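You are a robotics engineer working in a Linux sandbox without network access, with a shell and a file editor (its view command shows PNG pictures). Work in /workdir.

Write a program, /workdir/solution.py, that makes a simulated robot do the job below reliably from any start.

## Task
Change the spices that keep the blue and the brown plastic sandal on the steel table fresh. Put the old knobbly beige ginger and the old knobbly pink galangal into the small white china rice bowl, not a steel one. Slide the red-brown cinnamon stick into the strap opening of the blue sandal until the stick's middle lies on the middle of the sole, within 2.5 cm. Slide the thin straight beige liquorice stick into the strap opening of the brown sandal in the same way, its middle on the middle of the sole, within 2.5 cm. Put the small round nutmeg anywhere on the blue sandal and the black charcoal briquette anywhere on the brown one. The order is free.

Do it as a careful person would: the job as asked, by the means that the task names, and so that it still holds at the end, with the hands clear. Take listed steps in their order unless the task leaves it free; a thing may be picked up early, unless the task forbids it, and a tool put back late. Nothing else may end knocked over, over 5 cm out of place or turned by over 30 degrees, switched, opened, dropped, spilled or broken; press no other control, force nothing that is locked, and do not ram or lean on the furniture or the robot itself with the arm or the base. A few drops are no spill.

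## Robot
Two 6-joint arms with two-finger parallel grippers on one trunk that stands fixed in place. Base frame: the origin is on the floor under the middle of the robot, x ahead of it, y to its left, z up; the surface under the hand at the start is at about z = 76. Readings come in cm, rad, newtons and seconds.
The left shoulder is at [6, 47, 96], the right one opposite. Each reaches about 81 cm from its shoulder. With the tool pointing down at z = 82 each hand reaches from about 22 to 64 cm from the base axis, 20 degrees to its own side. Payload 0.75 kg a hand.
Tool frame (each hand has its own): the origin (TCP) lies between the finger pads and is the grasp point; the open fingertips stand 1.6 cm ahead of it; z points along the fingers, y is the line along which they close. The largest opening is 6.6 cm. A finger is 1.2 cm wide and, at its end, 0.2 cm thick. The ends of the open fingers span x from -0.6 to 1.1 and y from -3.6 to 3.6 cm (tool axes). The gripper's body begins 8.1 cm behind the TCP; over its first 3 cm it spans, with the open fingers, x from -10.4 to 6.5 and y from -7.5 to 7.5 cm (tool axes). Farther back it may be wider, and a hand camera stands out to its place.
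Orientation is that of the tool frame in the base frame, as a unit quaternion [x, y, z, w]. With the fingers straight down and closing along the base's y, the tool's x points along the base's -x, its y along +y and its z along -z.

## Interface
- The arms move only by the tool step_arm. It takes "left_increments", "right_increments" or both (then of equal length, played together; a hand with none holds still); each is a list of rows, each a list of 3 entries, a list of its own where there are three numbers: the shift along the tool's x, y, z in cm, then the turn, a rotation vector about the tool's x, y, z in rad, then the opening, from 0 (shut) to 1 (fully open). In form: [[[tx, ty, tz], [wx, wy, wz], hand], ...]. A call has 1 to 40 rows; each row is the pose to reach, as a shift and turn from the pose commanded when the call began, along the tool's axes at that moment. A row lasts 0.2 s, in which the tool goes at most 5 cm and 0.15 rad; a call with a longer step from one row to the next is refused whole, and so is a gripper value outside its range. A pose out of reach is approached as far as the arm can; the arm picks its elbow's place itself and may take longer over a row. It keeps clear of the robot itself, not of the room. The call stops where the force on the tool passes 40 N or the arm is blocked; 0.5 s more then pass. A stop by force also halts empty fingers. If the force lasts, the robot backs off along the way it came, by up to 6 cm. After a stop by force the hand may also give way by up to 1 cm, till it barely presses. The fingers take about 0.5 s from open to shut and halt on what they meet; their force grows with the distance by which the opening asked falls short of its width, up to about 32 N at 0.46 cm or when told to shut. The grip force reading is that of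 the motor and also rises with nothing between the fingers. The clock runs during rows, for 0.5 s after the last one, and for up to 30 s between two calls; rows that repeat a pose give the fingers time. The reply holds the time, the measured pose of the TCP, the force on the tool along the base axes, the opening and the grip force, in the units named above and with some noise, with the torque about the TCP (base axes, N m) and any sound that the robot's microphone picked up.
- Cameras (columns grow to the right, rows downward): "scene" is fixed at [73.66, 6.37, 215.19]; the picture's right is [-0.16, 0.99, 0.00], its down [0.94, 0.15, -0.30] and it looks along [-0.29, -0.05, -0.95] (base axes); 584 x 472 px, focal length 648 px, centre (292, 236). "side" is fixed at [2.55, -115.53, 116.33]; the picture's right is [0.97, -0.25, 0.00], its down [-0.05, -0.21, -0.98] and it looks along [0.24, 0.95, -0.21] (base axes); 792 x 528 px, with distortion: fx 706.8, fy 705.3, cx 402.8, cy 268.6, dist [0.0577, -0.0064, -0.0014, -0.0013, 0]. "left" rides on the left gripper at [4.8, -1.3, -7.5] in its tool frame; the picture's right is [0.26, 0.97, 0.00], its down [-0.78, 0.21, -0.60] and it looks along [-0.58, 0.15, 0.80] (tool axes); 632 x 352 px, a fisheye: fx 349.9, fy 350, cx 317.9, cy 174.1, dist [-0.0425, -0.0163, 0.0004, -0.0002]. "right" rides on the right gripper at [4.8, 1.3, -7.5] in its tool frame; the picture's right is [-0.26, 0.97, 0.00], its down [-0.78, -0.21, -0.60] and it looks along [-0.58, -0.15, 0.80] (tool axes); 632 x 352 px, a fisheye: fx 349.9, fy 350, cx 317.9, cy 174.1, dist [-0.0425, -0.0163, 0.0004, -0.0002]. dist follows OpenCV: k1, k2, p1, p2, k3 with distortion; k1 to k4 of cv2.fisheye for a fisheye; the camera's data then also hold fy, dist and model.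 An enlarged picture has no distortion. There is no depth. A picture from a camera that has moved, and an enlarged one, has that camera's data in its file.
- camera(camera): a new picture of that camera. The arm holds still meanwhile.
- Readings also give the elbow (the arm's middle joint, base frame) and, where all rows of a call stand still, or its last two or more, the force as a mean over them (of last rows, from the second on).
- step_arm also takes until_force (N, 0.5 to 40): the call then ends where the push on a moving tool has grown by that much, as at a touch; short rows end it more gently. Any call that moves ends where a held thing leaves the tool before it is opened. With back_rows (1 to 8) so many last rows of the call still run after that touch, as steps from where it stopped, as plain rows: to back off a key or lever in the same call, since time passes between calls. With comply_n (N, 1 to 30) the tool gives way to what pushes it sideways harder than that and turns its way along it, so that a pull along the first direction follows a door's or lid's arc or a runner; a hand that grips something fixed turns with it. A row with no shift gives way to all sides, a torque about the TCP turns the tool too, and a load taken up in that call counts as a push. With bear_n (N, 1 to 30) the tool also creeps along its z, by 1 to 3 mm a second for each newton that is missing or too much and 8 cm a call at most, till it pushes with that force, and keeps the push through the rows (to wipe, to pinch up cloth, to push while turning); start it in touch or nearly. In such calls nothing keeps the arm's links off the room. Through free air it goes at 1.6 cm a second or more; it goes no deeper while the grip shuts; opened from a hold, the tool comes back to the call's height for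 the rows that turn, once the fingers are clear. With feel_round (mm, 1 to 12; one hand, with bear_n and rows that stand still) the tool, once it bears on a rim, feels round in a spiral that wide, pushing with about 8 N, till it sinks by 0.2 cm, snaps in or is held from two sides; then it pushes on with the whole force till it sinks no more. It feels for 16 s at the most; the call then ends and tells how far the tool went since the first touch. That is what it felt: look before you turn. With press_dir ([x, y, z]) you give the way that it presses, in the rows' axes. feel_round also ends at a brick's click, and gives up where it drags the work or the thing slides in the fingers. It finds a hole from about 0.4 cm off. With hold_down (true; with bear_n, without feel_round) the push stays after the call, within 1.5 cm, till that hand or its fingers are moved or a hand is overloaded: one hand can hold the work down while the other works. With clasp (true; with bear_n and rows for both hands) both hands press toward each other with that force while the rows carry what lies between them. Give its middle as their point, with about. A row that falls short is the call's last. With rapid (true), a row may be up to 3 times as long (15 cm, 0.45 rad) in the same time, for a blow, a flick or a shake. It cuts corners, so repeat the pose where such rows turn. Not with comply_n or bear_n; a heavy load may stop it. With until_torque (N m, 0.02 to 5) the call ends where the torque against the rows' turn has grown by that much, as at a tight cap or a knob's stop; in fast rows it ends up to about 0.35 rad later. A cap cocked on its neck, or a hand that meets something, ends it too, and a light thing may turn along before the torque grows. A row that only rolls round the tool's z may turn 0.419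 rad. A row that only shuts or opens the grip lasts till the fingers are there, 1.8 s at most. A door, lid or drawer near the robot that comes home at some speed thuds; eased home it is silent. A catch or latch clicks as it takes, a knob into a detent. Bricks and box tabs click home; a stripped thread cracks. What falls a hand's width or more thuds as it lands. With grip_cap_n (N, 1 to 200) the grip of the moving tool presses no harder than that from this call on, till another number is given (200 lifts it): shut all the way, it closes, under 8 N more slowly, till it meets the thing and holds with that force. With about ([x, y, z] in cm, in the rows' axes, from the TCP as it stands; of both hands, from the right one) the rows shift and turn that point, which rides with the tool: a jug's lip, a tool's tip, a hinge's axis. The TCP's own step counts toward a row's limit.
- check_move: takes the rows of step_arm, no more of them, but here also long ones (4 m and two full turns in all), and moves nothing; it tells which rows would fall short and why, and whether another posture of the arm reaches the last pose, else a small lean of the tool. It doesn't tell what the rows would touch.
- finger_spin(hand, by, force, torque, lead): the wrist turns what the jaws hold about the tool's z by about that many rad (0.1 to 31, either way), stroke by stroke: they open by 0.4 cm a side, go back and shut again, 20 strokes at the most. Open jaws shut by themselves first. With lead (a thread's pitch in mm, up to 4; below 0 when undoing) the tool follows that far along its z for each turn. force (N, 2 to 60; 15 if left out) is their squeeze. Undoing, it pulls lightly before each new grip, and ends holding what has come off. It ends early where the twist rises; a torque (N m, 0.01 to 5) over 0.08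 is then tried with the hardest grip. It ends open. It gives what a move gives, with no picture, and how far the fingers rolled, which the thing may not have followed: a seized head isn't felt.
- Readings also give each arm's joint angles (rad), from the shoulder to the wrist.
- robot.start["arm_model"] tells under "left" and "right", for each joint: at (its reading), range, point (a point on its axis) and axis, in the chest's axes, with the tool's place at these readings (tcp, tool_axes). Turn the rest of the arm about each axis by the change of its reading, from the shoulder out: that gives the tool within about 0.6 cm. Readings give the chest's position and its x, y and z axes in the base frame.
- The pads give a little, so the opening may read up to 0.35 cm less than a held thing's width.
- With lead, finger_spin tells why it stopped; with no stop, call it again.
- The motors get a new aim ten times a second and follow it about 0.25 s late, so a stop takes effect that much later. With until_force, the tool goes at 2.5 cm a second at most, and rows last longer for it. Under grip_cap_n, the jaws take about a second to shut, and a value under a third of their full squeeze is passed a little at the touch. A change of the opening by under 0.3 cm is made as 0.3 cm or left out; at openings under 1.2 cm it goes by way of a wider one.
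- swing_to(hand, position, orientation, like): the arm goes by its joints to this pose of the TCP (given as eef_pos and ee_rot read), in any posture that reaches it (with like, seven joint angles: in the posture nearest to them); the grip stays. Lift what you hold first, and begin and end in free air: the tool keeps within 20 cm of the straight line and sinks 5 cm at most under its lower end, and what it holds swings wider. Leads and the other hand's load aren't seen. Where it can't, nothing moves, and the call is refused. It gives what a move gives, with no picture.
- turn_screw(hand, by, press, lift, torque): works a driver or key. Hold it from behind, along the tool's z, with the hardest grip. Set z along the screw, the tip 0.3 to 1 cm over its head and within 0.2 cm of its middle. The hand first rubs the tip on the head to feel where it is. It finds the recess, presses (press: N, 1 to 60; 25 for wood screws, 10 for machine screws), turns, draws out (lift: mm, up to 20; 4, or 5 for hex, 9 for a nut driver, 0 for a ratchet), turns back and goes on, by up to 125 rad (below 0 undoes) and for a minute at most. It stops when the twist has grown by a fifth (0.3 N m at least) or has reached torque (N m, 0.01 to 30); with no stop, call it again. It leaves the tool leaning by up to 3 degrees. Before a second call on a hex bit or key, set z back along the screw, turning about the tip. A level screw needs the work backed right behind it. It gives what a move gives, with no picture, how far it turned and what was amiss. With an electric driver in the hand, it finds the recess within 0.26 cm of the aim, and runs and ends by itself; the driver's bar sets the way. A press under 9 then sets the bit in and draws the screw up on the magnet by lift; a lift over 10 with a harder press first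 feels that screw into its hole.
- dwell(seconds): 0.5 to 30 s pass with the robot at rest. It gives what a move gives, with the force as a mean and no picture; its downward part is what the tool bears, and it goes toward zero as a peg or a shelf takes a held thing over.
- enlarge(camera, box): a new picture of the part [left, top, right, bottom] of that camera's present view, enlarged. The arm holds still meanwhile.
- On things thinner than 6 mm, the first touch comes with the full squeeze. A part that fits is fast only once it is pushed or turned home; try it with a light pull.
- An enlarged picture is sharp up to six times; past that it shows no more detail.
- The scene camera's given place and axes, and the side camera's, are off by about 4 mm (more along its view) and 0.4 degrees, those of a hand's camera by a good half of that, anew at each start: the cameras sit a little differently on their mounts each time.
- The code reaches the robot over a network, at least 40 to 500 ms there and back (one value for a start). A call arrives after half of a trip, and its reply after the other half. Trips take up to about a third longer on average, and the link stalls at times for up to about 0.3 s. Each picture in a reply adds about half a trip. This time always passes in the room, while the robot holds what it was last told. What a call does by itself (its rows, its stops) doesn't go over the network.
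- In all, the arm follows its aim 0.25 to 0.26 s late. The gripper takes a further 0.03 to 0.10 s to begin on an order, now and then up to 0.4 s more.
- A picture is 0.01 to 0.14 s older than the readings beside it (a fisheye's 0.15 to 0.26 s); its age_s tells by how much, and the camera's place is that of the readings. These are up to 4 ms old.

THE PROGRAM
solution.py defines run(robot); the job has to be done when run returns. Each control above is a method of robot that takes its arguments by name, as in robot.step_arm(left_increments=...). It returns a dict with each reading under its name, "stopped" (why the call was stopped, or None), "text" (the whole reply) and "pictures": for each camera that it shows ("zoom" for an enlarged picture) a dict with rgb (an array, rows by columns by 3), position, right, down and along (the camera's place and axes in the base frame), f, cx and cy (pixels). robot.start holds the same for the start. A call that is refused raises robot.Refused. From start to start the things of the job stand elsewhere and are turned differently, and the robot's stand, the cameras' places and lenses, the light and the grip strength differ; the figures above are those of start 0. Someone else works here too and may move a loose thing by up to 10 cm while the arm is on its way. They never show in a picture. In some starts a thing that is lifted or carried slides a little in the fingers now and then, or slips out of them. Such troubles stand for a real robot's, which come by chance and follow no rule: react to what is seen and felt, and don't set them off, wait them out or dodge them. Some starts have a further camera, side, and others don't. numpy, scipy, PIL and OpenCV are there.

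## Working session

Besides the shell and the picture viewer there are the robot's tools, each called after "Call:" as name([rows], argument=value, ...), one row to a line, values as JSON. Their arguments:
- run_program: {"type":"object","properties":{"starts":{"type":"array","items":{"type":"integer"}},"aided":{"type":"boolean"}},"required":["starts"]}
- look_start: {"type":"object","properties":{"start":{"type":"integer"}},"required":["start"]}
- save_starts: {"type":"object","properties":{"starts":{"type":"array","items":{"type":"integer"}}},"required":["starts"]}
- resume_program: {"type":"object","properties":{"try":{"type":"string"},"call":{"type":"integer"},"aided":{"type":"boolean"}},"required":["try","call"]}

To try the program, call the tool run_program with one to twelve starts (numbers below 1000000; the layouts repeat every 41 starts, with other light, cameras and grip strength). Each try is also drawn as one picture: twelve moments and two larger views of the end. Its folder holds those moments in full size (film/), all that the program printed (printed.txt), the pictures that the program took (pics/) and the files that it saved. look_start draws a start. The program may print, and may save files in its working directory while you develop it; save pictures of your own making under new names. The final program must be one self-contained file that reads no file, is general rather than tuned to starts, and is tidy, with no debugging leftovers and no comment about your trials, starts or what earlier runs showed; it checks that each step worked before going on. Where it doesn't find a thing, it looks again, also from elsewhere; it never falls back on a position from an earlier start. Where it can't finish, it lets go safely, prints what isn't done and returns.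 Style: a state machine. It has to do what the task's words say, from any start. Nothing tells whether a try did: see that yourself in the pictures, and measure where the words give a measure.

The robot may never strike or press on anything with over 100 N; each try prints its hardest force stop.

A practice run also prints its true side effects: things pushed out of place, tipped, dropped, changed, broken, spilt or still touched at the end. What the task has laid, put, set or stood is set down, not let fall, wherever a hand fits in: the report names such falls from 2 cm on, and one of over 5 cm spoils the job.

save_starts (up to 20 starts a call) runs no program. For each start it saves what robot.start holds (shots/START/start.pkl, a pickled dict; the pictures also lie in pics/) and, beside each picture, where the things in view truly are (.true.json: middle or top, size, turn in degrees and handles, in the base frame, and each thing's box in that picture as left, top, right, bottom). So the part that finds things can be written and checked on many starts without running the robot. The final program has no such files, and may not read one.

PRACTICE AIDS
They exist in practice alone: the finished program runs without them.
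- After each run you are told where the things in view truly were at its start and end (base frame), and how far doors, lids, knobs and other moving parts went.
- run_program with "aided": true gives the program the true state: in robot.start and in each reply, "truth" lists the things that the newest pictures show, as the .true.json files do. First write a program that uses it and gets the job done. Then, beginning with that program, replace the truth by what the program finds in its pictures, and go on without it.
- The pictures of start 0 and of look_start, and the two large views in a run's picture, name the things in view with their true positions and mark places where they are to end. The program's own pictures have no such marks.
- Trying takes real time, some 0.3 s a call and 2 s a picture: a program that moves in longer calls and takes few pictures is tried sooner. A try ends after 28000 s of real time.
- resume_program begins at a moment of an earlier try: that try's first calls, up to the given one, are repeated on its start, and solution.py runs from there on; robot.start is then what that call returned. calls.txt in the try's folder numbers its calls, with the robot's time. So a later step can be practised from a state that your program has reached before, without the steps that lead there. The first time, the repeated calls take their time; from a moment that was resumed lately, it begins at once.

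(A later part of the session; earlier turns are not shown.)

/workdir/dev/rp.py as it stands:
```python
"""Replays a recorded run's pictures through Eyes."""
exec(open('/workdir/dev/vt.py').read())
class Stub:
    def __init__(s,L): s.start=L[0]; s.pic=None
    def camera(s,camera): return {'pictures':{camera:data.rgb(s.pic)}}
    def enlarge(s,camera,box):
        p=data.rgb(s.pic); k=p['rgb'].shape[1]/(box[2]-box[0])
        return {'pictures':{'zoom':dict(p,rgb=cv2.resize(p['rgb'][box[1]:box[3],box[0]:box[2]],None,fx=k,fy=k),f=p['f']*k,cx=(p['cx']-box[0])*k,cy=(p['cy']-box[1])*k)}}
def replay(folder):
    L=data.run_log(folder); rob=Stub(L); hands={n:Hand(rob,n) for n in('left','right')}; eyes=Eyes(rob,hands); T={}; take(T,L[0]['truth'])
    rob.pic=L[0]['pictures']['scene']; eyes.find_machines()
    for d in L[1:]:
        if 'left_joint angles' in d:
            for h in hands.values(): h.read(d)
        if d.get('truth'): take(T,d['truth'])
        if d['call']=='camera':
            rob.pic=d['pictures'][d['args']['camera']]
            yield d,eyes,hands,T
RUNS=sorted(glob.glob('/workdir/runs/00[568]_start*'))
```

Call:
run_program(starts=[31,32,33,34,35])

```text
start 31: the program ran to its end; ended at 392 s after 170 calls; force stops 0; side effects: none; picture: runs/020_start31/film.png
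truly, at the start (base frame, cm): ginger piece middle [50.7, -6.4, 78.8], turned -169.0 degrees; green-flowered rice bowl middle [34.8, 28.8, 78.8], turned -64.0 degrees; galangal piece middle [60.1, 10.0, 78.9], turned 3.0 degrees; cinnamon piece middle [35.7, -16.2, 76.5], turned -180.0 degrees; plastic sandal middle [57.8, -5.0, 79.0], turned 11.0 degrees; liquorice piece middle [29.5, 13.2, 76.5], turned -180.0 degrees; plastic sandal middle [52.8, 9.3, 79.0], turned -177.0 degrees; nutmeg middle [28.8, 2.3, 76.9], turned -136.0 degrees; charcoal briquette middle [46.6, 27.3, 80.5], turned 60.0 degrees; sugar cane press wheel middle [61.4, 30.1, 103.4], turned to 0.0 degrees (shut 0.0, open 360.0); sugar cane press upper roller middle [61.4, 43.0, 105.5], turned to 0.0 degrees (shut 0.0, open 360.0); sugar cane press lower roller middle [61.4, 43.0, 96.8], turned to -0.0 degrees (shut 0.0, open 360.0); ice shaver spiked plate middle [58.4, -29.0, 106.5], turned to 0.0 degrees (shut 0.0, open 360.0); glass mug middle [51.6, 43.0, 82.2], turned -180.0 degrees; ice shaver clamp middle [58.4, -29.0, 119.4], slid to 0.0 (shut 0.0, open 8.5); green-flowered soup bowl middle [56.9, -29.0, 81.1], turned 90.0 degrees
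truly, at the end (base frame, cm): ginger piece middle [36.5, 28.3, 79.1], turned -123.0 degrees; green-flowered rice bowl middle [34.8, 28.8, 78.8], turned -64.0 degrees; galangal piece middle [34.3, 29.0, 77.7], turned 45.0 degrees; cinnamon piece middle [57.3, -5.0, 78.3], turned 12.0 degrees; plastic sandal middle [57.9, -5.1, 79.0], turned 11.0 degrees; liquorice piece middle [53.3, 9.2, 78.3], turned -5.0 degrees; plastic sandal middle [52.8, 9.3, 79.0], turned -177.0 degrees; nutmeg middle [49.3, -6.3, 78.7], turned 43.0 degrees; charcoal briquette middle [61.1, 10.0, 82.3], turned -27.0 degrees; glass mug middle [51.6, 43.0, 82.2], turned -180.0 degrees; ice shaver wheel middle [58.4, -42.4, 116.0], turned to 0.0 degrees (shut 0.0, open 360.0); ice shaver spiked plate middle [58.4, -29.0, 106.5], turned to 0.0 degrees (shut 0.0, open 360.0); sugar cane press upper roller middle [61.4, 43.0, 105.5], turned to 0.0 degrees (shut 0.0, open 360.0); sugar cane press lower roller middle [61.4, 43.0, 96.8], turned to -0.0 degrees (shut 0.0, open 360.0); coconut half middle [49.4, -57.0, 78.5], turned 90.0 degrees; sugar cane press wheel middle [61.4, 30.1, 103.4], turned to 0.0 degrees (shut 0.0, open 360.0)
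truly, parts that move: sugar cane press wheel turns from 0 (shut) to 360 (open) degrees: 0 at the start, 0 to 0 on the way, 0 at the end; sugar cane press upper roller turns from 0 (shut) to 360 (open) degrees: 0 at the start, 0 to 0 on the way, 0 at the end; sugar cane press lower roller turns from 0 (shut) to 360 (open) degrees: -0 at the start, -0 to -0 on the way, -0 at the end; ice shaver spiked plate turns from 0 (shut) to 360 (open) degrees: 0 at the start, 0 to 0 on the way, 0 at the end; ice shaver clamp slides from 0 (shut) to 85 (open) mm: 0 at the start, 0 to 0 on the way, 0 at the end; ice shaver wheel turns from 0 (shut) to 360 (open) degrees: 0 at the start, 0 to 0 on the way, 0 at the end
all six things are in place

start 32: the program ran to its end; ended at 600 s after 234 calls; force stops 0; side effects: none; picture: runs/020_start32/film.png
truly, at the start (base frame, cm): ginger piece middle [66.0, -9.9, 78.8], turned 4.0 degrees; green-flowered rice bowl middle [36.9, 32.1, 78.8], turned -24.0 degrees; galangal piece middle [50.2, 4.2, 78.9], turned -169.0 degrees; cinnamon piece middle [37.1, -35.8, 76.5], turned -180.0 degrees; plastic sandal middle [58.8, -10.4, 79.0], turned -176.0 degrees; liquorice piece middle [40.5, -4.6, 76.5], turned 180.0 degrees; plastic sandal middle [57.2, 5.9, 79.0], turned 11.0 degrees; nutmeg middle [31.6, -13.7, 76.9], turned 96.0 degrees; charcoal briquette middle [40.2, 18.0, 80.5], turned -171.0 degrees; coconut grater burr middle [54.4, -90.0, 97.0], turned to 0.0 degrees (shut 0.0, open 360.0); ice shaver wheel middle [58.4, -52.4, 116.0], turned to 0.0 degrees (shut 0.0, open 360.0); coconut half middle [49.4, -67.0, 78.5], turned 90.0 degrees; sugar cane press wheel middle [61.4, 20.0, 103.4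], turned to 0.0 degrees (shut 0.0, open 360.0); steel bowl middle [51.9, -90.0, 79.1], turned 90.0 degrees; sugar cane press upper roller middle [61.4, 33.0, 105.5], turned to 0.0 degrees (shut 0.0, open 360.0); sugar cane press lower roller middle [61.4, 33.0, 96.8], turned to -0.0 degrees (shut 0.0, open 360.0)
truly, at the end (base frame, cm): ginger piece middle [37.6, 32.4, 79.9], turned 64.0 degrees; green-flowered rice bowl middle [36.9, 32.1, 78.8], turned -23.0 degrees; galangal piece middle [36.8, 31.7, 77.7], turned -169.0 degrees; cinnamon piece middle [58.6, -10.2, 78.3], turned 4.0 degrees; plastic sandal middle [58.8, -10.6, 79.0], turned -176.0 degrees; liquorice piece middle [57.4, 6.2, 78.3], turned -171.0 degrees; plastic sandal middle [57.2, 6.2, 79.0], turned 11.0 degrees; nutmeg middle [49.0, -10.9, 78.7], turned -84.0 degrees; charcoal briquette middle [48.7, 4.1, 82.3], turned 174.0 degrees; ice shaver spiked plate middle [58.4, -39.0, 106.5], turned to 0.0 degrees (shut 0.0, open 360.0); glass mug middle [51.6, 33.0, 82.2], turned -180.0 degrees; ice shaver wheel middle [58.4, -52.4, 116.0], turned to 0.0 degrees (shut 0.0, open 360.0); ice shaver clamp middle [58.4, -39.0, 119.4], slid to 0.0 (shut 0.0, open 8.5); sugar cane press upper roller middle [61.4, 33.0, 105.5], turned to 0.0 degrees (shut 0.0, open 360.0); sugar cane press lower roller middle [61.4, 33.0, 96.8], turned to -0.0 degrees (shut 0.0, open 360.0); green-flowered soup bowl middle [56.9, -39.0, 81.1], turned 90.0 degrees
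truly, parts that move: coconut grater burr turns from 0 (shut) to 360 (open) degrees: 0 at the start, 0 to 0 on the way, 0 at the end; ice shaver wheel turns from 0 (shut) to 360 (open) degrees: 0 at the start, 0 to 0 on the way, 0 at the end; sugar cane press wheel turns from 0 (shut) to 360 (open) degrees: 0 at the start, 0 to 0 on the way, 0 at the end; sugar cane press upper roller turns from 0 (shut) to 360 (open) degrees: 0 at the start, 0 to 0 on the way, 0 at the end; sugar cane press lower roller turns from 0 (shut) to 360 (open) degrees: -0 at the start, -0 to -0 on the way, -0 at the end; ice shaver spiked plate turns from 0 (shut) to 360 (open) degrees: 0 at the start, 0 to 0 on the way, 0 at the end; ice shaver clamp slides from 0 (shut) to 85 (open) mm: 0 at the start, 0 to 0 on the way, 0 at the end
grasp interrupted: stopped in row 4 (right hand): the held thing left the tool; the commanded pose is now the measured one
all six things are in place

start 33: the program ran to its end; ended at 733 s after 269 calls; force stops 0; side effects: none; picture: runs/020_start33/film.png
truly, at the start (base frame, cm): ginger piece middle [61.9, -14.2, 78.8], turned 159.0 degrees; green-flowered rice bowl middle [40.3, 19.3, 78.8], turned 92.0 degrees; galangal piece middle [49.0, -1.3, 78.9], turned 180.0 degrees; cinnamon piece middle [44.2, -42.1, 76.5], turned -180.0 degrees; plastic sandal middle [68.6, -16.8, 79.0], turned -21.0 degrees; liquorice piece middle [36.8, -1.0, 76.5], turned 180.0 degrees; plastic sandal middle [56.3, -1.0, 79.0], turned 0.0 degrees; nutmeg middle [46.5, -17.4, 76.9], turned -122.0 degrees; charcoal briquette middle [57.2, 10.0, 80.5], turned 40.0 degrees; sugar cane press wheel middle [66.4, 15.0, 103.4], turned to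 0.0 degrees (shut 0.0, open 360.0); glass mug middle [56.6, 28.0, 82.2], turned -180.0 degrees; ice shaver spiked plate middle [63.4, -44.0, 106.5], turned to 0.0 degrees (shut 0.0, open 360.0); sugar cane press upper roller middle [66.4, 28.0, 105.5], turned to 0.0 degrees (shut 0.0, open 360.0); ice shaver clamp middle [63.4, -44.0, 119.4], slid to 0.0 (shut 0.0, open 8.5); sugar cane press lower roller middle [66.4, 28.0, 96.8], turned to -0.0 degrees (shut 0.0, open 360.0)
truly, at the end (base frame, cm): ginger piece middle [37.7, -6.1, 77.0], turned 138.0 degrees; green-flowered rice bowl middle [40.3, 19.3, 78.8], turned 92.0 degrees; galangal piece middle [40.7, 18.4, 77.8], turned -141.0 degrees; cinnamon piece middle [69.4, -16.9, 78.3], turned 162.0 degrees; plastic sandal middle [68.7, -16.5, 79.0], turned -20.0 degrees; liquorice piece middle [36.8, -1.0, 76.5], turned 180.0 degrees; plastic sandal middle [56.3, -1.0, 79.0], turned 0.0 degrees; nutmeg middle [46.5, -17.4, 76.9], turned -122.0 degrees; charcoal briquette middle [48.2, -1.1, 82.3], turned 25.0 degrees; ice shaver spiked plate middle [63.4, -44.0, 106.5], turned to 0.0 degrees (shut 0.0, open 360.0); ice shaver clamp middle [63.4, -44.0, 119.4], slid to 0.0 (shut 0.0, open 8.5); glass mug middle [56.6, 28.0, 82.2], turned -180.0 degrees; ice shaver wheel middle [63.4, -57.4, 116.0], turned to 0.0 degrees (shut 0.0, open 360.0); green-flowered soup bowl middle [61.9, -44.0, 81.1], turned 90.0 degrees; sugar cane press upper roller middle [66.4, 28.0, 105.5], turned to 0.0 degrees (shut 0.0, open 360.0)
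truly, parts that move: sugar cane press wheel turns from 0 (shut) to 360 (open) degrees: 0 at the start, 0 to 0 on the way, 0 at the end; ice shaver spiked plate turns from 0 (shut) to 360 (open) degrees: 0 at the start, 0 to 0 on the way, 0 at the end; sugar cane press upper roller turns from 0 (shut) to 360 (open) degrees: 0 at the start, 0 to 0 on the way, 0 at the end; ice shaver clamp slides from 0 (shut) to 85 (open) mm: 0 at the start, 0 to 0 on the way, 0 at the end; sugar cane press lower roller turns from 0 (shut) to 360 (open) degrees: -0 at the start, -0 to -0 on the way, -0 at the end; ice shaver wheel turns from 0 (shut) to 360 (open) degrees: 0 at the start, 0 to 0 on the way, 0 at the end; sugar cane press sprung bearing slides from 0 (shut) to 10 (open) mm: -0 at the start, -0 to -0 on the way, -0 at the end
not done: ginger, liquorice, nutmeg

start 34: the program ran to its end; ended at 542 s after 221 calls; force stops 0; side effects: none; picture: runs/020_start34/film.png
truly, at the start (base frame, cm): ginger piece middle [68.4, -31.8, 78.8], turned -29.0 degrees; green-flowered rice bowl middle [37.4, 17.1, 78.8], turned 86.0 degrees; galangal piece middle [63.5, -6.6, 78.9], turned -4.0 degrees; cinnamon piece middle [42.3, -31.9, 76.5], turned -180.0 degrees; plastic sandal middle [62.1, -28.3, 79.0], turned 151.0 degrees; liquorice piece middle [33.5, -9.8, 76.5], turned 180.0 degrees; plastic sandal middle [56.3, -6.5, 79.0], turned 176.0 degrees; nutmeg middle [29.9, -14.6, 76.9], turned -138.0 degrees; charcoal briquette middle [36.6, -3.2, 80.5], turned -104.0 degrees; sugar cane press wheel middle [61.4, 10.0, 103.4], turned to 0.0 degrees (shut 0.0, open 360.0); ice shaver spiked plate middle [58.4, -49.0, 106.5], turned to 0.0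 degrees (shut 0.0, open 360.0); ice shaver clamp middle [58.4, -49.0, 119.4], slid to 0.0 (shut 0.0, open 8.5); sugar cane press upper roller middle [61.4, 23.0, 105.5], turned to 0.0 degrees (shut 0.0, open 360.0); sugar cane press lower roller middle [61.4, 23.0, 96.8], turned to -0.0 degrees (shut 0.0, open 360.0); glass mug middle [51.6, 23.0, 82.2], turned -180.0 degrees; green-flowered soup bowl middle [56.9, -49.0, 81.1], turned 90.0 degrees
truly, at the end (base frame, cm): ginger piece middle [36.6, 16.8, 79.7], turned 60.0 degrees; green-flowered rice bowl middle [37.4, 17.1, 78.8], turned 86.0 degrees; galangal piece middle [37.5, 17.9, 77.9], turned 26.0 degrees; cinnamon piece middle [62.1, -28.6, 78.3], turned -35.0 degrees; plastic sandal middle [62.0, -28.4, 79.0], turned 152.0 degrees; liquorice piece middle [56.3, -6.2, 78.3], turned -9.0 degrees; plastic sandal middle [56.2, -6.5, 79.0], turned 176.0 degrees; nutmeg middle [53.9, -24.0, 78.7], turned 29.0 degrees; charcoal briquette middle [64.5, -7.2, 82.3], turned -171.0 degrees; ice shaver spiked plate middle [58.4, -49.0, 106.5], turned to 0.0 degrees (shut 0.0, open 360.0); ice shaver clamp middle [58.4, -49.0, 119.4], slid to 0.0 (shut 0.0, open 8.5); green-flowered soup bowl middle [56.9, -49.0, 81.1], turned 90.0 degrees; ice shaver wheel middle [58.4, -62.4, 116.0], turned to 0.0 degrees (shut 0.0, open 360.0); glass mug middle [51.6, 23.0, 82.2], turned -180.0 degrees; sugar cane press upper roller middle [61.4, 23.0, 105.5], turned to 0.0 degrees (shut 0.0, open 360.0); sugar cane press lower roller middle [61.4, 23.0, 96.8], turned to -0.0 degrees (shut 0.0, open 360.0)
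truly, parts that move: sugar cane press wheel turns from 0 (shut) to 360 (open) degrees: 0 at the start, 0 to 0 on the way, 0 at the end; ice shaver spiked plate turns from 0 (shut) to 360 (open) degrees: 0 at the start, 0 to 0 on the way, 0 at the end; ice shaver clamp slides from 0 (shut) to 85 (open) mm: 0 at the start, 0 to 0 on the way, 0 at the end; sugar cane press upper roller turns from 0 (shut) to 360 (open) degrees: 0 at the start, 0 to 0 on the way, 0 at the end; sugar cane press lower roller turns from 0 (shut) to 360 (open) degrees: -0 at the start, -0 to -0 on the way, -0 at the end; ice shaver wheel turns from 0 (shut) to 360 (open) degrees: 0 at the start, 0 to 0 on the way, 0 at the end
all six things are in place

start 35: the program ran to its end; ended at 712 s after 316 calls; force stops 0; side effects: none; picture: runs/020_start35/film.png
truly, at the start (base frame, cm): ginger piece middle [45.6, -31.0, 78.8], turned -172.0 degrees; green-flowered rice bowl middle [35.2, 21.8, 78.8], turned 44.0 degrees; galangal piece middle [44.0, -6.3, 78.9], turned 180.0 degrees; cinnamon piece middle [33.1, -33.5, 76.5], turned -180.0 degrees; plastic sandal middle [52.7, -30.0, 79.0], turned 8.0 degrees; liquorice piece middle [32.4, -17.1, 76.5], turned 180.0 degrees; plastic sandal middle [51.3, -6.0, 79.0], turned 0.0 degrees; nutmeg middle [41.4, -18.4, 76.9], turned -175.0 degrees; charcoal briquette middle [34.4, -2.3, 80.5], turned -72.0 degrees; ice shaver spiked plate middle [58.4, -49.0, 106.5], turned to 0.0 degrees (shut 0.0, open 360.0); ice shaver clamp middle [58.4, -49.0, 119.4], slid to 0.0 (shut 0.0, open 8.5); sugar cane press wheel middle [61.4, 10.0, 103.4], turned to 0.0 degrees (shut 0.0, open 360.0); sugar cane press upper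 roller middle [61.4, 23.0, 105.5], turned to 0.0 degrees (shut 0.0, open 360.0); glass mug middle [51.6, 23.0, 82.2], turned -180.0 degrees; sugar cane press lower roller middle [61.4, 23.0, 96.8], turned to -0.0 degrees (shut 0.0, open 360.0); green-flowered soup bowl middle [56.9, -49.0, 81.1], turned 90.0 degrees
truly, at the end (base frame, cm): ginger piece middle [36.3, 20.5, 79.2], turned 36.0 degrees; green-flowered rice bowl middle [35.2, 21.8, 78.8], turned 44.0 degrees; galangal piece middle [35.2, 22.0, 77.7], turned 38.0 degrees; cinnamon piece middle [52.2, -30.0, 78.3], turned 8.0 degrees; plastic sandal middle [52.8, -29.8, 79.0], turned 8.0 degrees; liquorice piece middle [51.6, -5.9, 78.3], turned -2.0 degrees; plastic sandal middle [51.5, -6.1, 79.0], turned 0.0 degrees; nutmeg middle [44.2, -31.1, 78.7], turned -175.0 degrees; charcoal briquette middle [43.0, -6.3, 79.5], turned 150.0 degrees; ice shaver spiked plate middle [58.4, -49.0, 106.5], turned to 0.0 degrees (shut 0.0, open 360.0); green-flowered soup bowl middle [56.9, -49.0, 81.1], turned 90.0 degrees; glass mug middle [51.6, 23.0, 82.2], turned -180.0 degrees; ice shaver wheel middle [58.4, -62.4, 116.0], turned to 0.0 degrees (shut 0.0, open 360.0); sugar cane press upper roller middle [61.4, 23.0, 105.5], turned to 0.0 degrees (shut 0.0, open 360.0); sugar cane press lower roller middle [61.4, 23.0, 96.8], turned to -0.0 degrees (shut 0.0, open 360.0)
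truly, parts that move: ice shaver spiked plate turns from 0 (shut) to 360 (open) degrees: 0 at the start, 0 to 0 on the way, 0 at the end; ice shaver clamp slides from 0 (shut) to 85 (open) mm: 0 at the start, 0 to 0 on the way, 0 at the end; sugar cane press wheel turns from 0 (shut) to 360 (open) degrees: 0 at the start, 0 to 0 on the way, 0 at the end; sugar cane press upper roller turns from 0 (shut) to 360 (open) degrees: 0 at the start, 0 to 0 on the way, 0 at the end; sugar cane press lower roller turns from 0 (shut) to 360 (open) degrees: -0 at the start, -0 to -0 on the way, -0 at the end; ice shaver wheel turns from 0 (shut) to 360 (open) degrees: 0 at the start, 0 to 0 on the way, 0 at the end
all six things are in place
```

View /workdir/runs/020_start33/film.png

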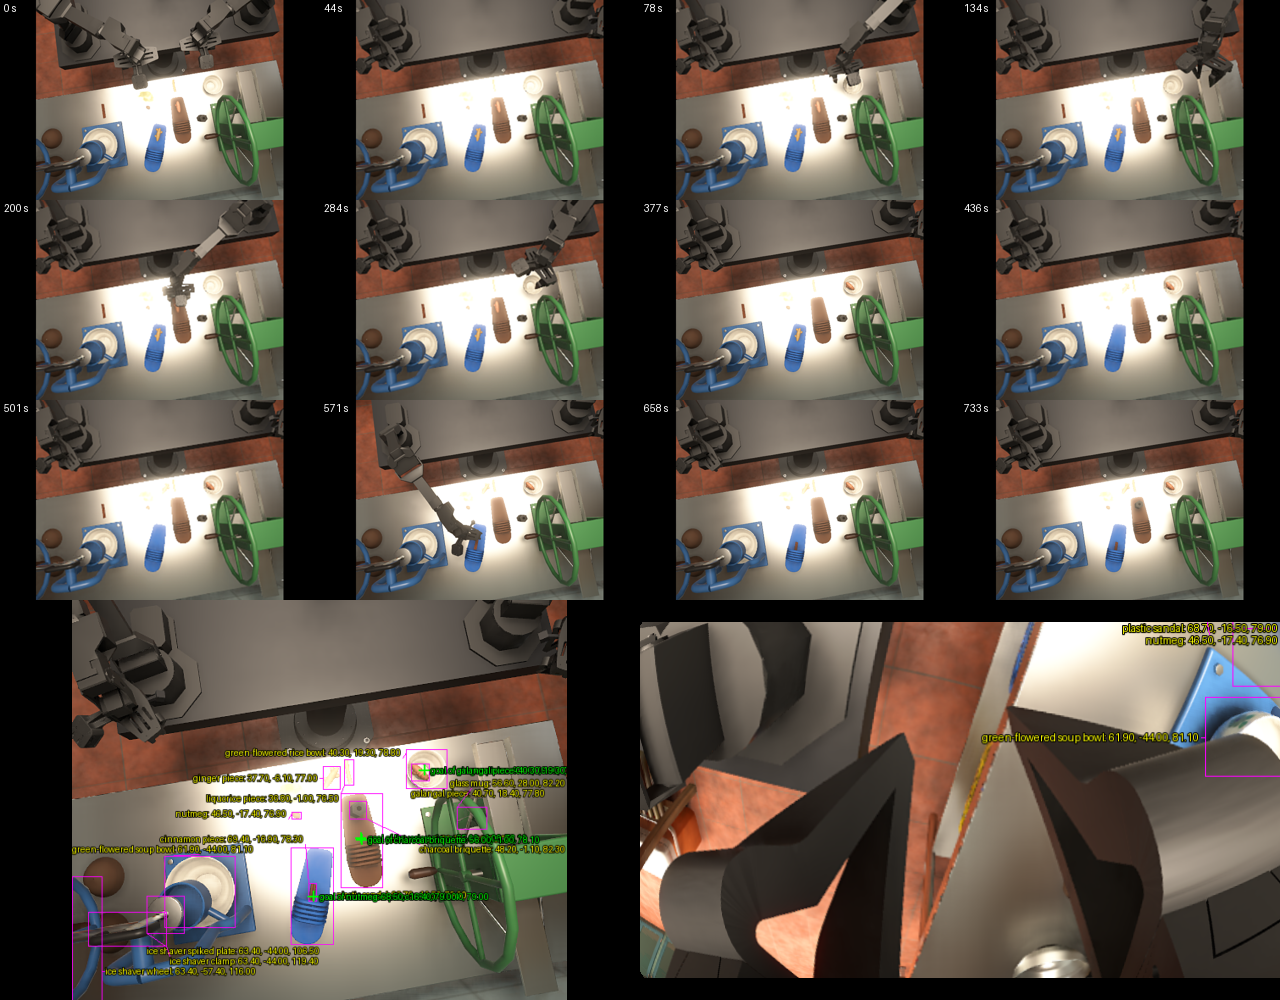

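```bash
cd /workdir; cat runs/020_start33/printed.txt; ls runs/020_start33; ls runs/020_start33/pics | wc -l; cut -c1-170 runs/020_start33/calls.txt | head -30
```

```text
not done: ginger, liquorice, nutmeg
calls.txt
film
film.png
pics
printed.txt
solution.py
160
1 0.2 s camera
2 1.2 s swing_to
3 4.5 s step_arm
4 5.3 s swing_to
5 8.4 s step_arm
6 8.6 s camera
7 8.8 s camera
8 20.5 s step_arm
9 20.6 s camera
10 24.5 s step_arm
11 24.6 s camera
12 30.7 s step_arm
13 36.0 s step_arm
14 36.1 s camera
15 40.3 s step_arm
16 40.4 s camera
17 44.2 s step_arm
18 44.3 s camera
19 50.4 s step_arm
20 50.5 s camera
21 55.4 s step_arm
22 56.2 s swing_to
23 56.4 s camera
24 64.5 s step_arm
25 64.6 s camera
26 71.2 s step_arm
27 72.0 s swing_to
28 72.1 s camera
29 78.5 s step_arm
30 78.6 s camera
```

```bash
cd /workdir; ls runs/020_start33/pics | grep png | tr '\n' ' '; cat dev/rv.py | head -40; wc -l src/*.py
```

```text
000_left.png 000_right.png 000_scene.png 000_side.png 001_scene.png 007_scene.png 008_scene.png 011_left.png 013_left.png 018_right.png 020_right.png 023_scene.png 026_left.png 030_scene.png 033_right.png 037_scene.png 040_left.png 044_scene.png 047_left.png 051_scene.png 054_right.png 058_scene.png 062_left.png 067_scene.png 072_left.png 077_scene.png 082_left.png 083_scene.png 099_scene.png 106_left.png 111_scene.png 115_left.png 120_scene.png 123_left.png 128_scene.png 131_left.png 136_scene.png 139_left.png 147_left.png 148_scene.png 155_left.png 160_scene.png 164_right.png 165_scene.png 176_right.png 177_scene.png 186_right.png 190_scene.png 192_left.png 195_scene.png 197_left.png 200_scene.png 203_right.png 208_scene.png 210_left.png 213_scene.png 215_right.png 218_scene.png 221_right.png 222_scene.png 234_right.png 235_scene.png 246_right.png 249_scene.png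 250_zoom.png 253_left.png 257_scene.png 259_left.png 262_scene.png 265_left.png 268_scene.png 270_left.png 273_scene.png 274_zoom.png 276_left.png 287_left.png 288_scene.png 298_left.png 301_scene.png 302_zoom.png """Re-views a logged picture with the logged belief: rv.py folder:index[:name] ..."""
exec(open('/workdir/dev/rp.py').read())
def state_at(f,idx):
    L=data.run_log(f); rob=Stub(L); hands={n:Hand(rob,n) for n in('left','right')}; eyes=Eyes.__new__(Eyes)
    rob.start=dict(L[0],pictures={c:data.rgb(p) for c,p in L[0]['pictures'].items()}); eyes.__init__(rob,hands)
    rob.pic=[d for d in L if d['call']=='camera'][1]['pictures']['scene']; eyes.find_machines(); T={}
    for d in L[:idx+1]:
        if 'left_joint angles' in d:
            for h in hands.values(): h.read(d)
        if d.get('truth'): take(T,d['truth'])
    nx=L[min(idx+1,len(L)-1)]
    for n,h in hands.items(): h.correct(nx['offsets'][n][:6],nx['offsets'][n][6:]); h.load=d.get('loads',{}).get(n)
    K={n:Thing(**t) for n,t in d['things'].items()}; c=d['args']['camera']; rob.pic=d['pictures'][c]
    return d,eyes,hands,K,T,(eyes.scene() if c=='scene' else eyes.from_hand(hands[c]))
if __name__=='__main__':
  ims=[]
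  for a in sys.argv[1:]:
    f,idx,*n=a.split(':'); d,eyes,hands,K,T,v=state_at('/workdir/runs/'+f,int(idx)); n=n[0] if n else d['name']
    n=[m for m in Eyes.ORDER if m.startswith(n)][0]
    if d['state'] in('CHECK_GOAL','RELOCATE'): K.pop(d['name'])
    m=near(v,K[n],K.values(),2.0); e=Evidence(v,K[n],K.values())
    img=draw(v,[m.thing],draw(v,K.values(),col=(0,0,255))); cv2.putText(img,a+' q%.2f s%.2f'%(m.quality,m.seen),(5,20),0,.7,(0,0,255),2)
    E=e.image; ch=np.hypot(E[...,1],E[...,2]) if n=='bowl' else E[...,1]
    ims+=[img,np.uint8(np.clip(np.dstack([E[...,0]*100,ch*255,ch*255*(1-(E[...,3] if n=='bowl' else 0))]),0,255))]
    print(a,d['state'],{k[:3]:'%.1f/%.1f'%(x.quality,x.seen) for k in K for x in [near(v,K[k],K.values(),1.5,.2)] if x.seen>.2})
  tile(ims,4,'/workdir/view/a.png',.45)
   246 src/p1_core.py
   278 src/p2_space.py
   406 src/p3_plan.py
   197 src/p4_hand.py
   371 src/p5_sight.py
   299 src/p6_eyes.py
   441 src/p7_job.py
  2238 total
```

```bash
cd /workdir; cat src/p5*.py
```

```text
# ------------------------------------------------------------------------------------------------
# Matching outlines to pictures
# ------------------------------------------------------------------------------------------------

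def ramp(values, zero, one):
    return np.clip((values - zero) / (one - zero), 0, 1)


def tints(rgb):
    """How red, how yellow and how vivid colours are, on a logarithmic scale."""
    red, green, blue = np.moveaxis(rgb + 0.02, -1, 0)
    return np.log(np.stack([red / green, green / blue, np.maximum(red - blue, 0) + 0.04], -1))


def circle(count):
    angles = np.arange(count) * 2 * np.pi / count
    return np.column_stack([np.cos(angles), np.sin(angles), 0 * angles])


GLOBE = np.vstack([circle(12) * np.cos(a) + UP * np.sin(a) for a in (-1.1, -0.55, 0, 0.55, 1.1)] + [UP, -UP])


def globes(centres, radii):
    """Points on some spheres."""
    return (np.reshape(centres, (-1, 1, 3)) + np.reshape(radii, (-1, 1, 1)) * GLOBE).reshape(-1, 3)


def machine_hulls(parts, xy, margin=0.4):
    """The parts of a machine as sets of points, each to be taken as convex."""
    hulls = [combinations(*zip(np.subtract(low, margin), np.add(high, margin))).T for low, high in parts["boxes"]]
    hulls += [globes([a, b], radius + margin) for a, b, radius in parts["rods"]]
    hulls += [centre + np.roll(np.vstack([circle(16) * radius + end * half * UP for end in (1, -1)]), axis + 1, 1)
              for centre, axis, radius, half in parts["discs"]]
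    return [hull + (*xy, TABLE) for hull in hulls]


STRAP = np.array([(along, side * across, SOLE + height * scale)
                  for along, scale in ((STRAP_FROM, 1.0), (STRAP_TO, 0.8)) for side in (-1, 1)
                  for across, height in ((4.7, 0), (4.5, 2.0), (3.3, 3.4), (1.3, STRAP_HEIGHT))])


def hull_of(thing):
    """Points of a thing that span its outline from any side; of the bowl, its rim."""
    if thing.name in SANDALS:
        points = np.vstack([[(along, side * across, z) for along, across in HALF_SOLE for side in (-1, 1)
                             for z in (TABLE, SOLE)]])
    elif thing.name == "bowl":
        points = circle(48) * 5.25 + BOWL_RIM * UP
    else:
        s = thing.shape
        if thing.name == "charcoal":
            points = np.vstack([circle(12) * 1.85 + z * UP for z in (-4.5, 4.5)])
            points = points[:, ::-1] if thing.fallen else points
        elif thing.name == "nutmeg":
            points = GLOBE * (s.width + 0.3, s.width + 0.3, s.height) / 2
        else:
            rings = ((1, 1),) if thing.name in STICKS else ((0.5, 1), (1, 0.5))
            points = np.vstack([(circle(12)[:, ::-1] * girth + (end * along, 0, 0)) * (s.length, s.width, s.height) / 2
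                                for along, girth in rings for end in (-1, 1)])
        points = points + thing.centre[2] * UP
    return points @ turn(2, thing.yaw).T + (thing.x, thing.y, 0)


class View:
    """A picture, freed of distortion, with its camera's pose and the convex things that block its sight.

    The green wheel is a blocker of its own kind: one can see between its spokes."""

    def __init__(self, picture, blockers=(), wheel=()):
        self.position = np.array(picture["position"], float)
        self.axes = np.column_stack([picture["right"], picture["down"], picture["along"]])
        self.f, self.middle = picture["f"], np.array([picture["cx"], picture["cy"]]) - 0.5
        rgb = np.asarray(picture["rgb"], np.float32) / 255
        self.valid = np.ones(rgb.shape[:2], np.float32)
        if picture.get("model") == "fisheye":
            lens = np.array([[self.f, 0, self.middle[0]], [0, picture["fy"], self.middle[1]], [0, 0, 1]])
            size = (int(1.4 * rgb.shape[1]), int(1.4 * rgb.shape[0]))
            self.f, self.middle = 0.9 * self.f, np.array(size) / 2
            flat = np.array([[self.f, 0, self.middle[0]], [0, self.f, self.middle[1]], [0, 0, 1]])
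            maps = cv2.fisheye.initUndistortRectifyMap(lens, np.array(picture["dist"], float), np.eye(3), flat, size,
                                                       cv2.CV_32FC1)
            rgb = cv2.GaussianBlur(rgb, (0, 0), 0.8)
            rgb = cv2.remap(rgb, *maps, cv2.INTER_LINEAR, borderMode=cv2.BORDER_REPLICATE)
            self.valid = cv2.remap(self.valid, *maps, cv2.INTER_NEAREST)
        self.rgb, self.blockers, self.wheel = cv2.GaussianBlur(rgb, (0, 0), 0.5), list(blockers), list(wheel)
        self.hue, self.saturation, self.value = cv2.split(cv2.cvtColor(self.rgb, cv2.COLOR_RGB2HSV))

    def local(self, points):
        return (points - self.position) @ self.axes

    def pixels(self, local):
        return self.middle + self.f * local[..., :2] / np.maximum(local[..., 2:], 0.3)

    def sample(self, image, points, shifts):
        """The image's values (shifts, points, channels) where these points show after each shift."""
        x, y, z = map(np.add.outer, np.float32(shifts @ self.axes[:2]).T, np.float32(self.local(points)).T)
        scale = np.float32(self.f) / np.maximum(z, 0.3)
        x, y = x * scale + np.float32(self.middle[0]), y * scale + np.float32(self.middle[1])
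        return np.concatenate([cv2.remap(image, x[i:i + 30000], y[i:i + 30000], cv2.INTER_LINEAR)
                               for i in range(0, len(x), 30000)]).reshape(*x.shape, -1)

    def cover(self, hulls):
        """The pixels that these convex things fill."""
        mask = np.zeros(self.valid.shape, np.uint8)
        for hull in hulls:
            local = self.local(hull)
            front, back = local[local[:, 2] > 0.5], local[local[:, 2] <= 0.5][:, None]
            if len(front):
                cut = front + (back - front) * ((front[:, 2] - 0.5) / (front[:, 2] - back[..., 2]))[..., None]
                corners = self.pixels(np.vstack([front, cut.reshape(-1, 3)]))
                cv2.fillConvexPoly(mask, cv2.convexHull(np.round(corners).astype(np.int32)), 1)
        return mask

    def shows(self, points):
        """Whether some of these points fall within the picture."""
        local = self.local(points)
        return np.any((local[:, 2] > 1) & np.all(np.abs(self.pixels(local) - self.middle) < self.middle, 1))

    def is_behind(self, hull, points):
        """Whether a convex thing lies wholly beyond these points."""
        ray = points.mean(0) - self.position
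        ways = GLOBE[GLOBE @ ray > 0.3 * norm(ray)].T
        return np.any((hull @ ways).min(0) > (points @ ways).max(0))

    def colour(self, hue, saturation, value=(-1, 0, 1, 2)):
        """How well each pixel keeps within soft bounds, each given as (0, 1, 1, 0) corners."""
        like = 1.0
        for channel, (a, b, c, d) in zip((self.hue, self.saturation, self.value), (hue, saturation, value)):
            like = like * ramp(channel, a, b) * ramp(channel, d, c)
        return like

    def outline(self, hull, count):
        """Evenly spaced points on the outline of a convex thing, and their outward directions."""
        ray = hull.mean(0) - self.position
        ray /= norm(ray)
        depth = np.maximum((hull - self.position) @ ray, 0.3)
        flat = (hull - self.position) / depth[:, None]
        across = np.cross(ray, self.axes[:, 0])
        across /= norm(across)
        plane = np.column_stack([np.cross(across, ray), across])
        order = cv2.convexHull(np.float32(flat @ plane), returnPoints=False)[:, 0]
        order = np.append(order, order[0])
        way = np.append(0, np.cumsum(norm(np.diff(flat[order], axis=0))))
        marks = (np.arange(count) + 0.5) * way[-1] / count
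        points = np.column_stack([np.interp(marks, way, column) for column in hull[order].T])
        normals = np.cross(np.roll(points, -1, 0) - np.roll(points, 1, 0), points - self.position)
        normals *= np.sign(((points - hull.mean(0)) * normals).sum()) / norm(normals)[:, None]
        return points, normals


ANY = (-1, 0, 360, 361)
GREEN = ((75, 90, 160, 175), (0.2, 0.32, 1, 2))
DEEP_GREEN = (GREEN[0], (0.33, 0.45, 1, 2))
BLUE = ((185, 195, 228, 240), (0.15, 0.3, 1, 2))
COOL = ((65, 75, 260, 270), (0.1, 0.2, 1, 2))
PALE = (ANY, (-1, 0, 0.36, 0.5), (0.2, 0.35, 1, 2))
GLARING = ((25, 32, 58, 64), (0.05, 0.12, 1, 2), (0.9, 0.96, 1, 2))
CHINA = (ANY, (-1, 0, 0.45, 0.6), (0.12, 0.25, 1, 2))
COLOURS = {"blue sandal": BLUE,
           "brown sandal": ((4, 11, 31, 36), (0.12, 0.24, 1, 2), (0.03, 0.08, 0.8, 0.92)),
           "ginger": ((26, 31, 47, 55), (0.15, 0.3, 1, 2), (0.1, 0.2, 1, 2)),
           "liquorice": ((26, 31, 52, 62), (0.1, 0.22, 1, 2), (0.1, 0.2, 1, 2)),
           "galangal": ((6, 13, 29, 35), (0.15, 0.3, 1, 2), (0.15, 0.3, 1, 2)),
           "cinnamon": ((2, 9, 26, 32), (0.1, 0.25, 1, 2), (0.03, 0.08, 0.85, 1.0)),
           "nutmeg": ((14, 20, 35, 41), (0.08, 0.2, 1, 2), (0.05, 0.12, 1, 2)),
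           "charcoal": (ANY, (-1, 0, 0.6, 0.7), (-1, 0, 0.55, 0.72))}


class Evidence:
    """What one view says for and against poses of one thing."""

    def __init__(self, view, thing, others, nearby=True):
        self.view, others = view, {other.name: other for other in others if other.name != thing.name}
        level = SOLE - 1 if thing.name in SANDALS else BOWL_RIM - 1 if thing.name == "bowl" else thing.centre[2]
        self.scale = view.f / max(norm(np.array([thing.x, thing.y, level]) - view.position), 8)  # pixels a cm

        def in_front(hulls):
            return [np.maximum(hull, (-np.inf, -np.inf, level)) for hull in hulls if hull[:, 2].max() > level
                    and not (nearby and thing.upright and view.is_behind(hull, hull_of(thing)))]

        sandals, bowl = [other for other in others.values() if other.name in SANDALS], others.get("bowl")
        hulls = in_front(view.blockers + [STRAP @ turn(2, s.yaw).T + (s.x, s.y, 0) for s in sandals])
        hulls += [self.halo(other) for other in others.values() if other.name in GOAL and not in_bowl(other, bowl)]
        if bowl and thing.name in GOAL and thing.name not in ROOTS:
            hulls += in_front([np.vstack([hull_of(bowl), (bowl.x, bowl.y, TABLE)])])
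        spokes = cv2.dilate(np.uint8(view.colour(*GREEN) > 0.5), np.ones((3, 3))) & view.cover(in_front(view.wheel))
        visible = view.valid * (1 - (view.cover(hulls) | spokes))
        self.brown_sole, self.brown = self.sole(others.get("brown sandal"))
        if thing.name == "bowl":
            soles = view.cover([hull_of(s) for s in sandals])
            channels = [*self.edges(), np.maximum(soles, 1 - view.colour(*CHINA))]
            visible = cv2.erode(visible, np.ones((5, 5)))
        elif thing.name in SANDALS:
            channels = [view.colour(*COLOURS[thing.name])]
        elif thing.name == "charcoal":
            channels = [view.colour(*COLOURS[thing.name]) * self.darker()]
        else:
            channels = [self.warm(thing.name, nearby)]
        self.image = cv2.merge([np.float32(visible * c) for c in [1] + channels])

    @staticmethod
    def halo(thing):
        """A thing with a margin, so that nothing of it is taken for another one."""
        spokes = hull_of(thing) - thing.centre
        return thing.centre + spokes * (1 + (0.5 if thing.name in ROOTS else 0.3) / norm(spokes))[:, None] \
            + 0.25 * np.sign(spokes @ np.cross(UP, thing.axis))[:, None] * np.cross(UP, thing.axis)

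    def ground(self, image, width, operation=cv2.MORPH_OPEN):
        """The image without its peaks (or, closed, its dips) that are narrower than so many cm."""
        shrink = min(3.0 / self.scale, 1.0)
        small = cv2.blur(cv2.resize(image, None, fx=shrink, fy=shrink, interpolation=cv2.INTER_AREA), (2, 2))
        size = int(width * self.scale * shrink) | 1
        small = cv2.morphologyEx(small, operation, cv2.getStructuringElement(cv2.MORPH_ELLIPSE, (size, size)))
        return cv2.resize(small, image.shape[::-1])

    def sole(self, sandal):
        """The pixels that the brown sandal fills, and its tints, or None where too little of it shows."""
        sole = self.view.cover([hull_of(sandal)] if sandal else []) > 0
        brown = self.view.rgb[sole & (self.view.colour(*COLOURS["brown sandal"]) > 0.5)]
        return sole, tints(np.median(brown, 0)) if len(brown) >= 50 else None

    def darker(self):
        """How clearly each pixel is darker than the table round it, or greyer than the brown sandal."""
        red, light = tints(self.view.rgb)[..., 0], np.log(self.view.value + 0.02)
        darker = ramp(self.ground(light, 7.0, cv2.MORPH_CLOSE) - light, 0.15, 0.5) * (1 - self.view.colour(*DEEP_GREEN))
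        if self.brown is None:
            return darker * ramp(red, 0.3, 0.2)
        return np.maximum(darker, self.brown_sole) * ramp(self.brown[0] - red, 0.05, 0.12)

    def warm(self, name, nearby):
        """How well each pixel has a spice's colour and is warmer than its ground, or more vivid than a brown sole.

        What covers or shades the brown sole is painted over, so that no strip of that sole passes for a spice.
        In glare the red is cut off, and a light spice shows merely yellow."""
        view = self.view
        cool = cv2.dilate(np.uint8(view.colour(*COOL) > 0.5), np.ones((5, 5))) > 0
        steel = view.rgb[(view.colour(*PALE) > 0.9) & (view.value < 0.9) & (view.hue < 90)]
        steel = np.median(steel, 0) if len(steel) else np.full(3, 0.5, np.float32)
        here, around = tints(view.rgb), tints(np.where(cool[..., None], steel, view.rgb))
        least = np.full(here.shape, -np.inf, np.float32)
        glare = view.colour(*GLARING) * (nearby and name != "cinnamon")
        if self.brown is not None:
            lit = self.brown_sole & (glare * ramp(here[..., 1] - tints(steel)[1], 0.08, 0.2) > 0.5)
            here[lit] = around[lit] = self.brown + 1
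            around[self.brown_sole & (around[..., 0] < self.brown[0] - 0.08)] = self.brown
            around[self.brown_sole, 2] = self.ground(around[..., 2], 1.5, cv2.MORPH_CLOSE)[self.brown_sole]
            least[self.brown_sole] = self.brown + (0.05, 0.05, -0.3)
        width = 2.4 if name in STICKS else 4.5
        redder, yellower, vivid = (here[..., k] - np.maximum(self.ground(around[..., k], width), least[..., k])
                                   for k in range(3))
        on_brown = ramp(self.ground(around[..., 0], width, cv2.MORPH_CLOSE), 0.16, 0.22)
        yellow = ramp(yellower, 0.08, 0.2)
        contrast = np.max([ramp(redder, 0.03, 0.09), on_brown * ramp(vivid, 0.12, 0.3),
                           yellow * (name == "liquorice")], 0)
        return np.maximum(view.colour(*COLOURS[name]) * contrast, glare * yellow)

    def edges(self):
        """The edges' direction as cosine and sine of twice their angle, weaker where faint or off their crest."""
        blur = max(0.1 * self.scale, 0.5)
        light = np.log(self.view.rgb + 0.05)
        smooth = cv2.GaussianBlur(light, (0, 0), blur) - cv2.GaussianBlur(light, (0, 0), 6 * blur)
        dx, dy = (cv2.Sobel(smooth, cv2.CV_32F, *order, scale=self.scale / 8) for order in ((1, 0), (0, 1)))
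        xx, yy, xy = (cv2.GaussianBlur((a * b).mean(2), (0, 0), blur) for a, b in ((dx, dx), (dy, dy), (dx, dy)))
        size = int(1.5 * self.scale) | 1
        crest = cv2.dilate(xx + yy, cv2.getStructuringElement(cv2.MORPH_ELLIPSE, (size, size)))
        weight = 1 / ((crest + 0.001) ** 0.4 * (xx + yy + 0.001) ** 0.6)
        return (xx - yy) * weight, 2 * xy * weight

    def along_edge(self, points, normals, shifts):
        """How well edges run along an outline, and the share of it that is in sight."""
        view = self.view
        out = view.pixels(view.local(points + 0.1 * normals)) - view.pixels(view.local(points))
        angle = 2 * np.arctan2(out[:, 1], out[:, 0])
        seen, cosine, sine, _ = np.moveaxis(view.sample(self.image, points, shifts), -1, 0)
        return (cosine * np.cos(angle) + sine * np.sin(angle)).mean(1), seen.mean(1)

    def crispness(self, thing):
        """How sharply the colour changes across most of an outline; the brown sole's own edge does not count."""
        points, normals = self.view.outline(hull_of(thing), 48)
        sole = cv2.erode(np.uint8(self.brown_sole), np.ones((int(1.2 * self.scale) | 1,) * 2))
        inner, outer, (seen, on_sole) = (
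            self.view.sample(image, points + reach * normals, np.zeros((1, 2)))[0].T for image, reach in
            ((self.view.rgb, -0.4), (self.view.rgb, 0.6), (cv2.merge([self.image[..., 0], np.float32(sole)]), 0.6)))
        middle = self.view.sample(np.float32(self.brown_sole), thing.centre[None], np.zeros((1, 2))).item()
        steps = np.abs(np.log((inner + 0.02) / (outer + 0.02))).max(0)[(seen > 0.9) & (on_sole >= middle)]
        return np.median(steps) if len(steps) > 4 else 0.0

    def scores(self, thing, shifts, count, slack):
        """For each shift of the thing: the share of its outline that the view bears out, and the share in sight.

        The outline is tested at `count` points and may be off by `slack` cm."""
        view = self.view
        points, normals = view.outline(hull_of(thing), count)
        if thing.name == "bowl":
            rim, seen = self.along_edge(points, normals, shifts)
            foot = circle(24) * BOWL_WALL[1, 0] + (thing.x, thing.y, TABLE + BOWL_WALL[1, 1])
            bottom, _ = self.along_edge(*view.outline(foot, count // 2), shifts)
            coloured = view.sample(self.image, points - normals, shifts)[..., 3].mean(1)
            return (rim + 0.2 * bottom - coloured - 0.1 * seen) / 0.85, seen
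        band = max(0.9 if thing.name in SANDALS else 0.6, 1.8 * slack)
        depth = band if thing.name in SANDALS else min(band, 0.4 * thing.shape.width)
        inner, outer = (sum(k / 6 * view.sample(self.image, points + k / 3 * reach * normals, shifts)
                            for k in (1, 2, 3)) for reach in (-depth, band))
        seen, like = np.moveaxis(inner * (0.3 + 0.7 * outer[..., :1]), -1, 0)  # an edge needs both its sides
        return (1.5 * like - 0.5 * seen - outer[..., 1]).mean(1), seen.mean(1)


@dataclass
class Match:
    """A pose found for a thing, the share of its outline that is borne out and the share that is in sight."""
    thing: Thing
    score: float
    seen: float

    @property
    def quality(self):
        return self.score / max(self.seen, 0.2)

    @property
    def found(self):
        return self.quality > 0.5 and self.score > 0.22

    @property
    def is_clear(self):
        return self.quality > 0.62 and self.score > 0.35

    @property
    def refutes(self):
        """Whether enough of the spot is in sight to say that the thing is not there."""
        return self.seen > 0.35 and self.quality < 0.25


def grid(low, high, step):
    x, y = np.meshgrid(*[(a + b) / 2 + step * np.arange(-int((b - a) / 2 / step), int((b - a) / 2 / step) + 1)
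                         for a, b in zip(low, high)])
    return np.column_stack([x.ravel(), y.ravel()])


def fit(evidence, thing, low, high, swing, peaks=1, pull=0.0):
    """The best poses of a thing within a box on the table and within `swing` of its heading.

    Each square cm away from where the thing is thought to be costs `pull`."""
    is_sandal = thing.name in SANDALS
    is_round = thing.name in ("bowl", "nutmeg") or thing.upright
    step = 1.2 if is_sandal else 0.4 if thing.name in STICKS + ("bowl",) else 0.6
    yaw_step = np.radians(12 if thing.name in ROOTS else 8)
    swing = 0 if is_round else min(swing, np.pi if is_sandal else np.pi / 2)

    def best(start, shifts, yaws, count, slack, keep=1):
        parts = np.array([evidence.scores(replace(start, yaw=yaw), shifts, count, slack) for yaw in yaws])
        merit = parts[:, 0] - pull * norm(start.xy + shifts - thing.xy) ** 2
        merit -= 0.02 * (wrap(yaws - thing.yaw)[:, None] / max(swing, 0.1)) ** 2
        found = []
        for _ in range(keep):
            k, i = np.unravel_index(np.argmax(merit), merit.shape)
            x, y = start.xy + shifts[i]
            found.append(Match(replace(start, x=x, y=y, yaw=wrap(yaws[k]), sure=True), *parts[k, :, i]))
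            merit[np.ix_(np.abs(wrap(yaws - yaws[k])) < 2, norm(shifts - shifts[i]) < 3)] = -np.inf
        return found

    turns = np.arange(-int(swing / yaw_step), int(swing / yaw_step) + 1)
    matches = best(thing, grid(low, high, step) - thing.xy, thing.yaw + yaw_step * turns, 16, 0.7 * step, peaks)
    for index in range(peaks):
        for share in (0.5, 0.25, 0.1):
            start = matches[index].thing
            turns = np.arange(-2, 3) * (swing > 0) * share * yaw_step
            matches[index], = best(start, grid((-3, -3), (3, 3), 1) * share * step, start.yaw + np.unique(turns), 64,
                                   (0.15 + 0.5 * share) * step)
    return sorted(matches, key=lambda m: -m.score)
```

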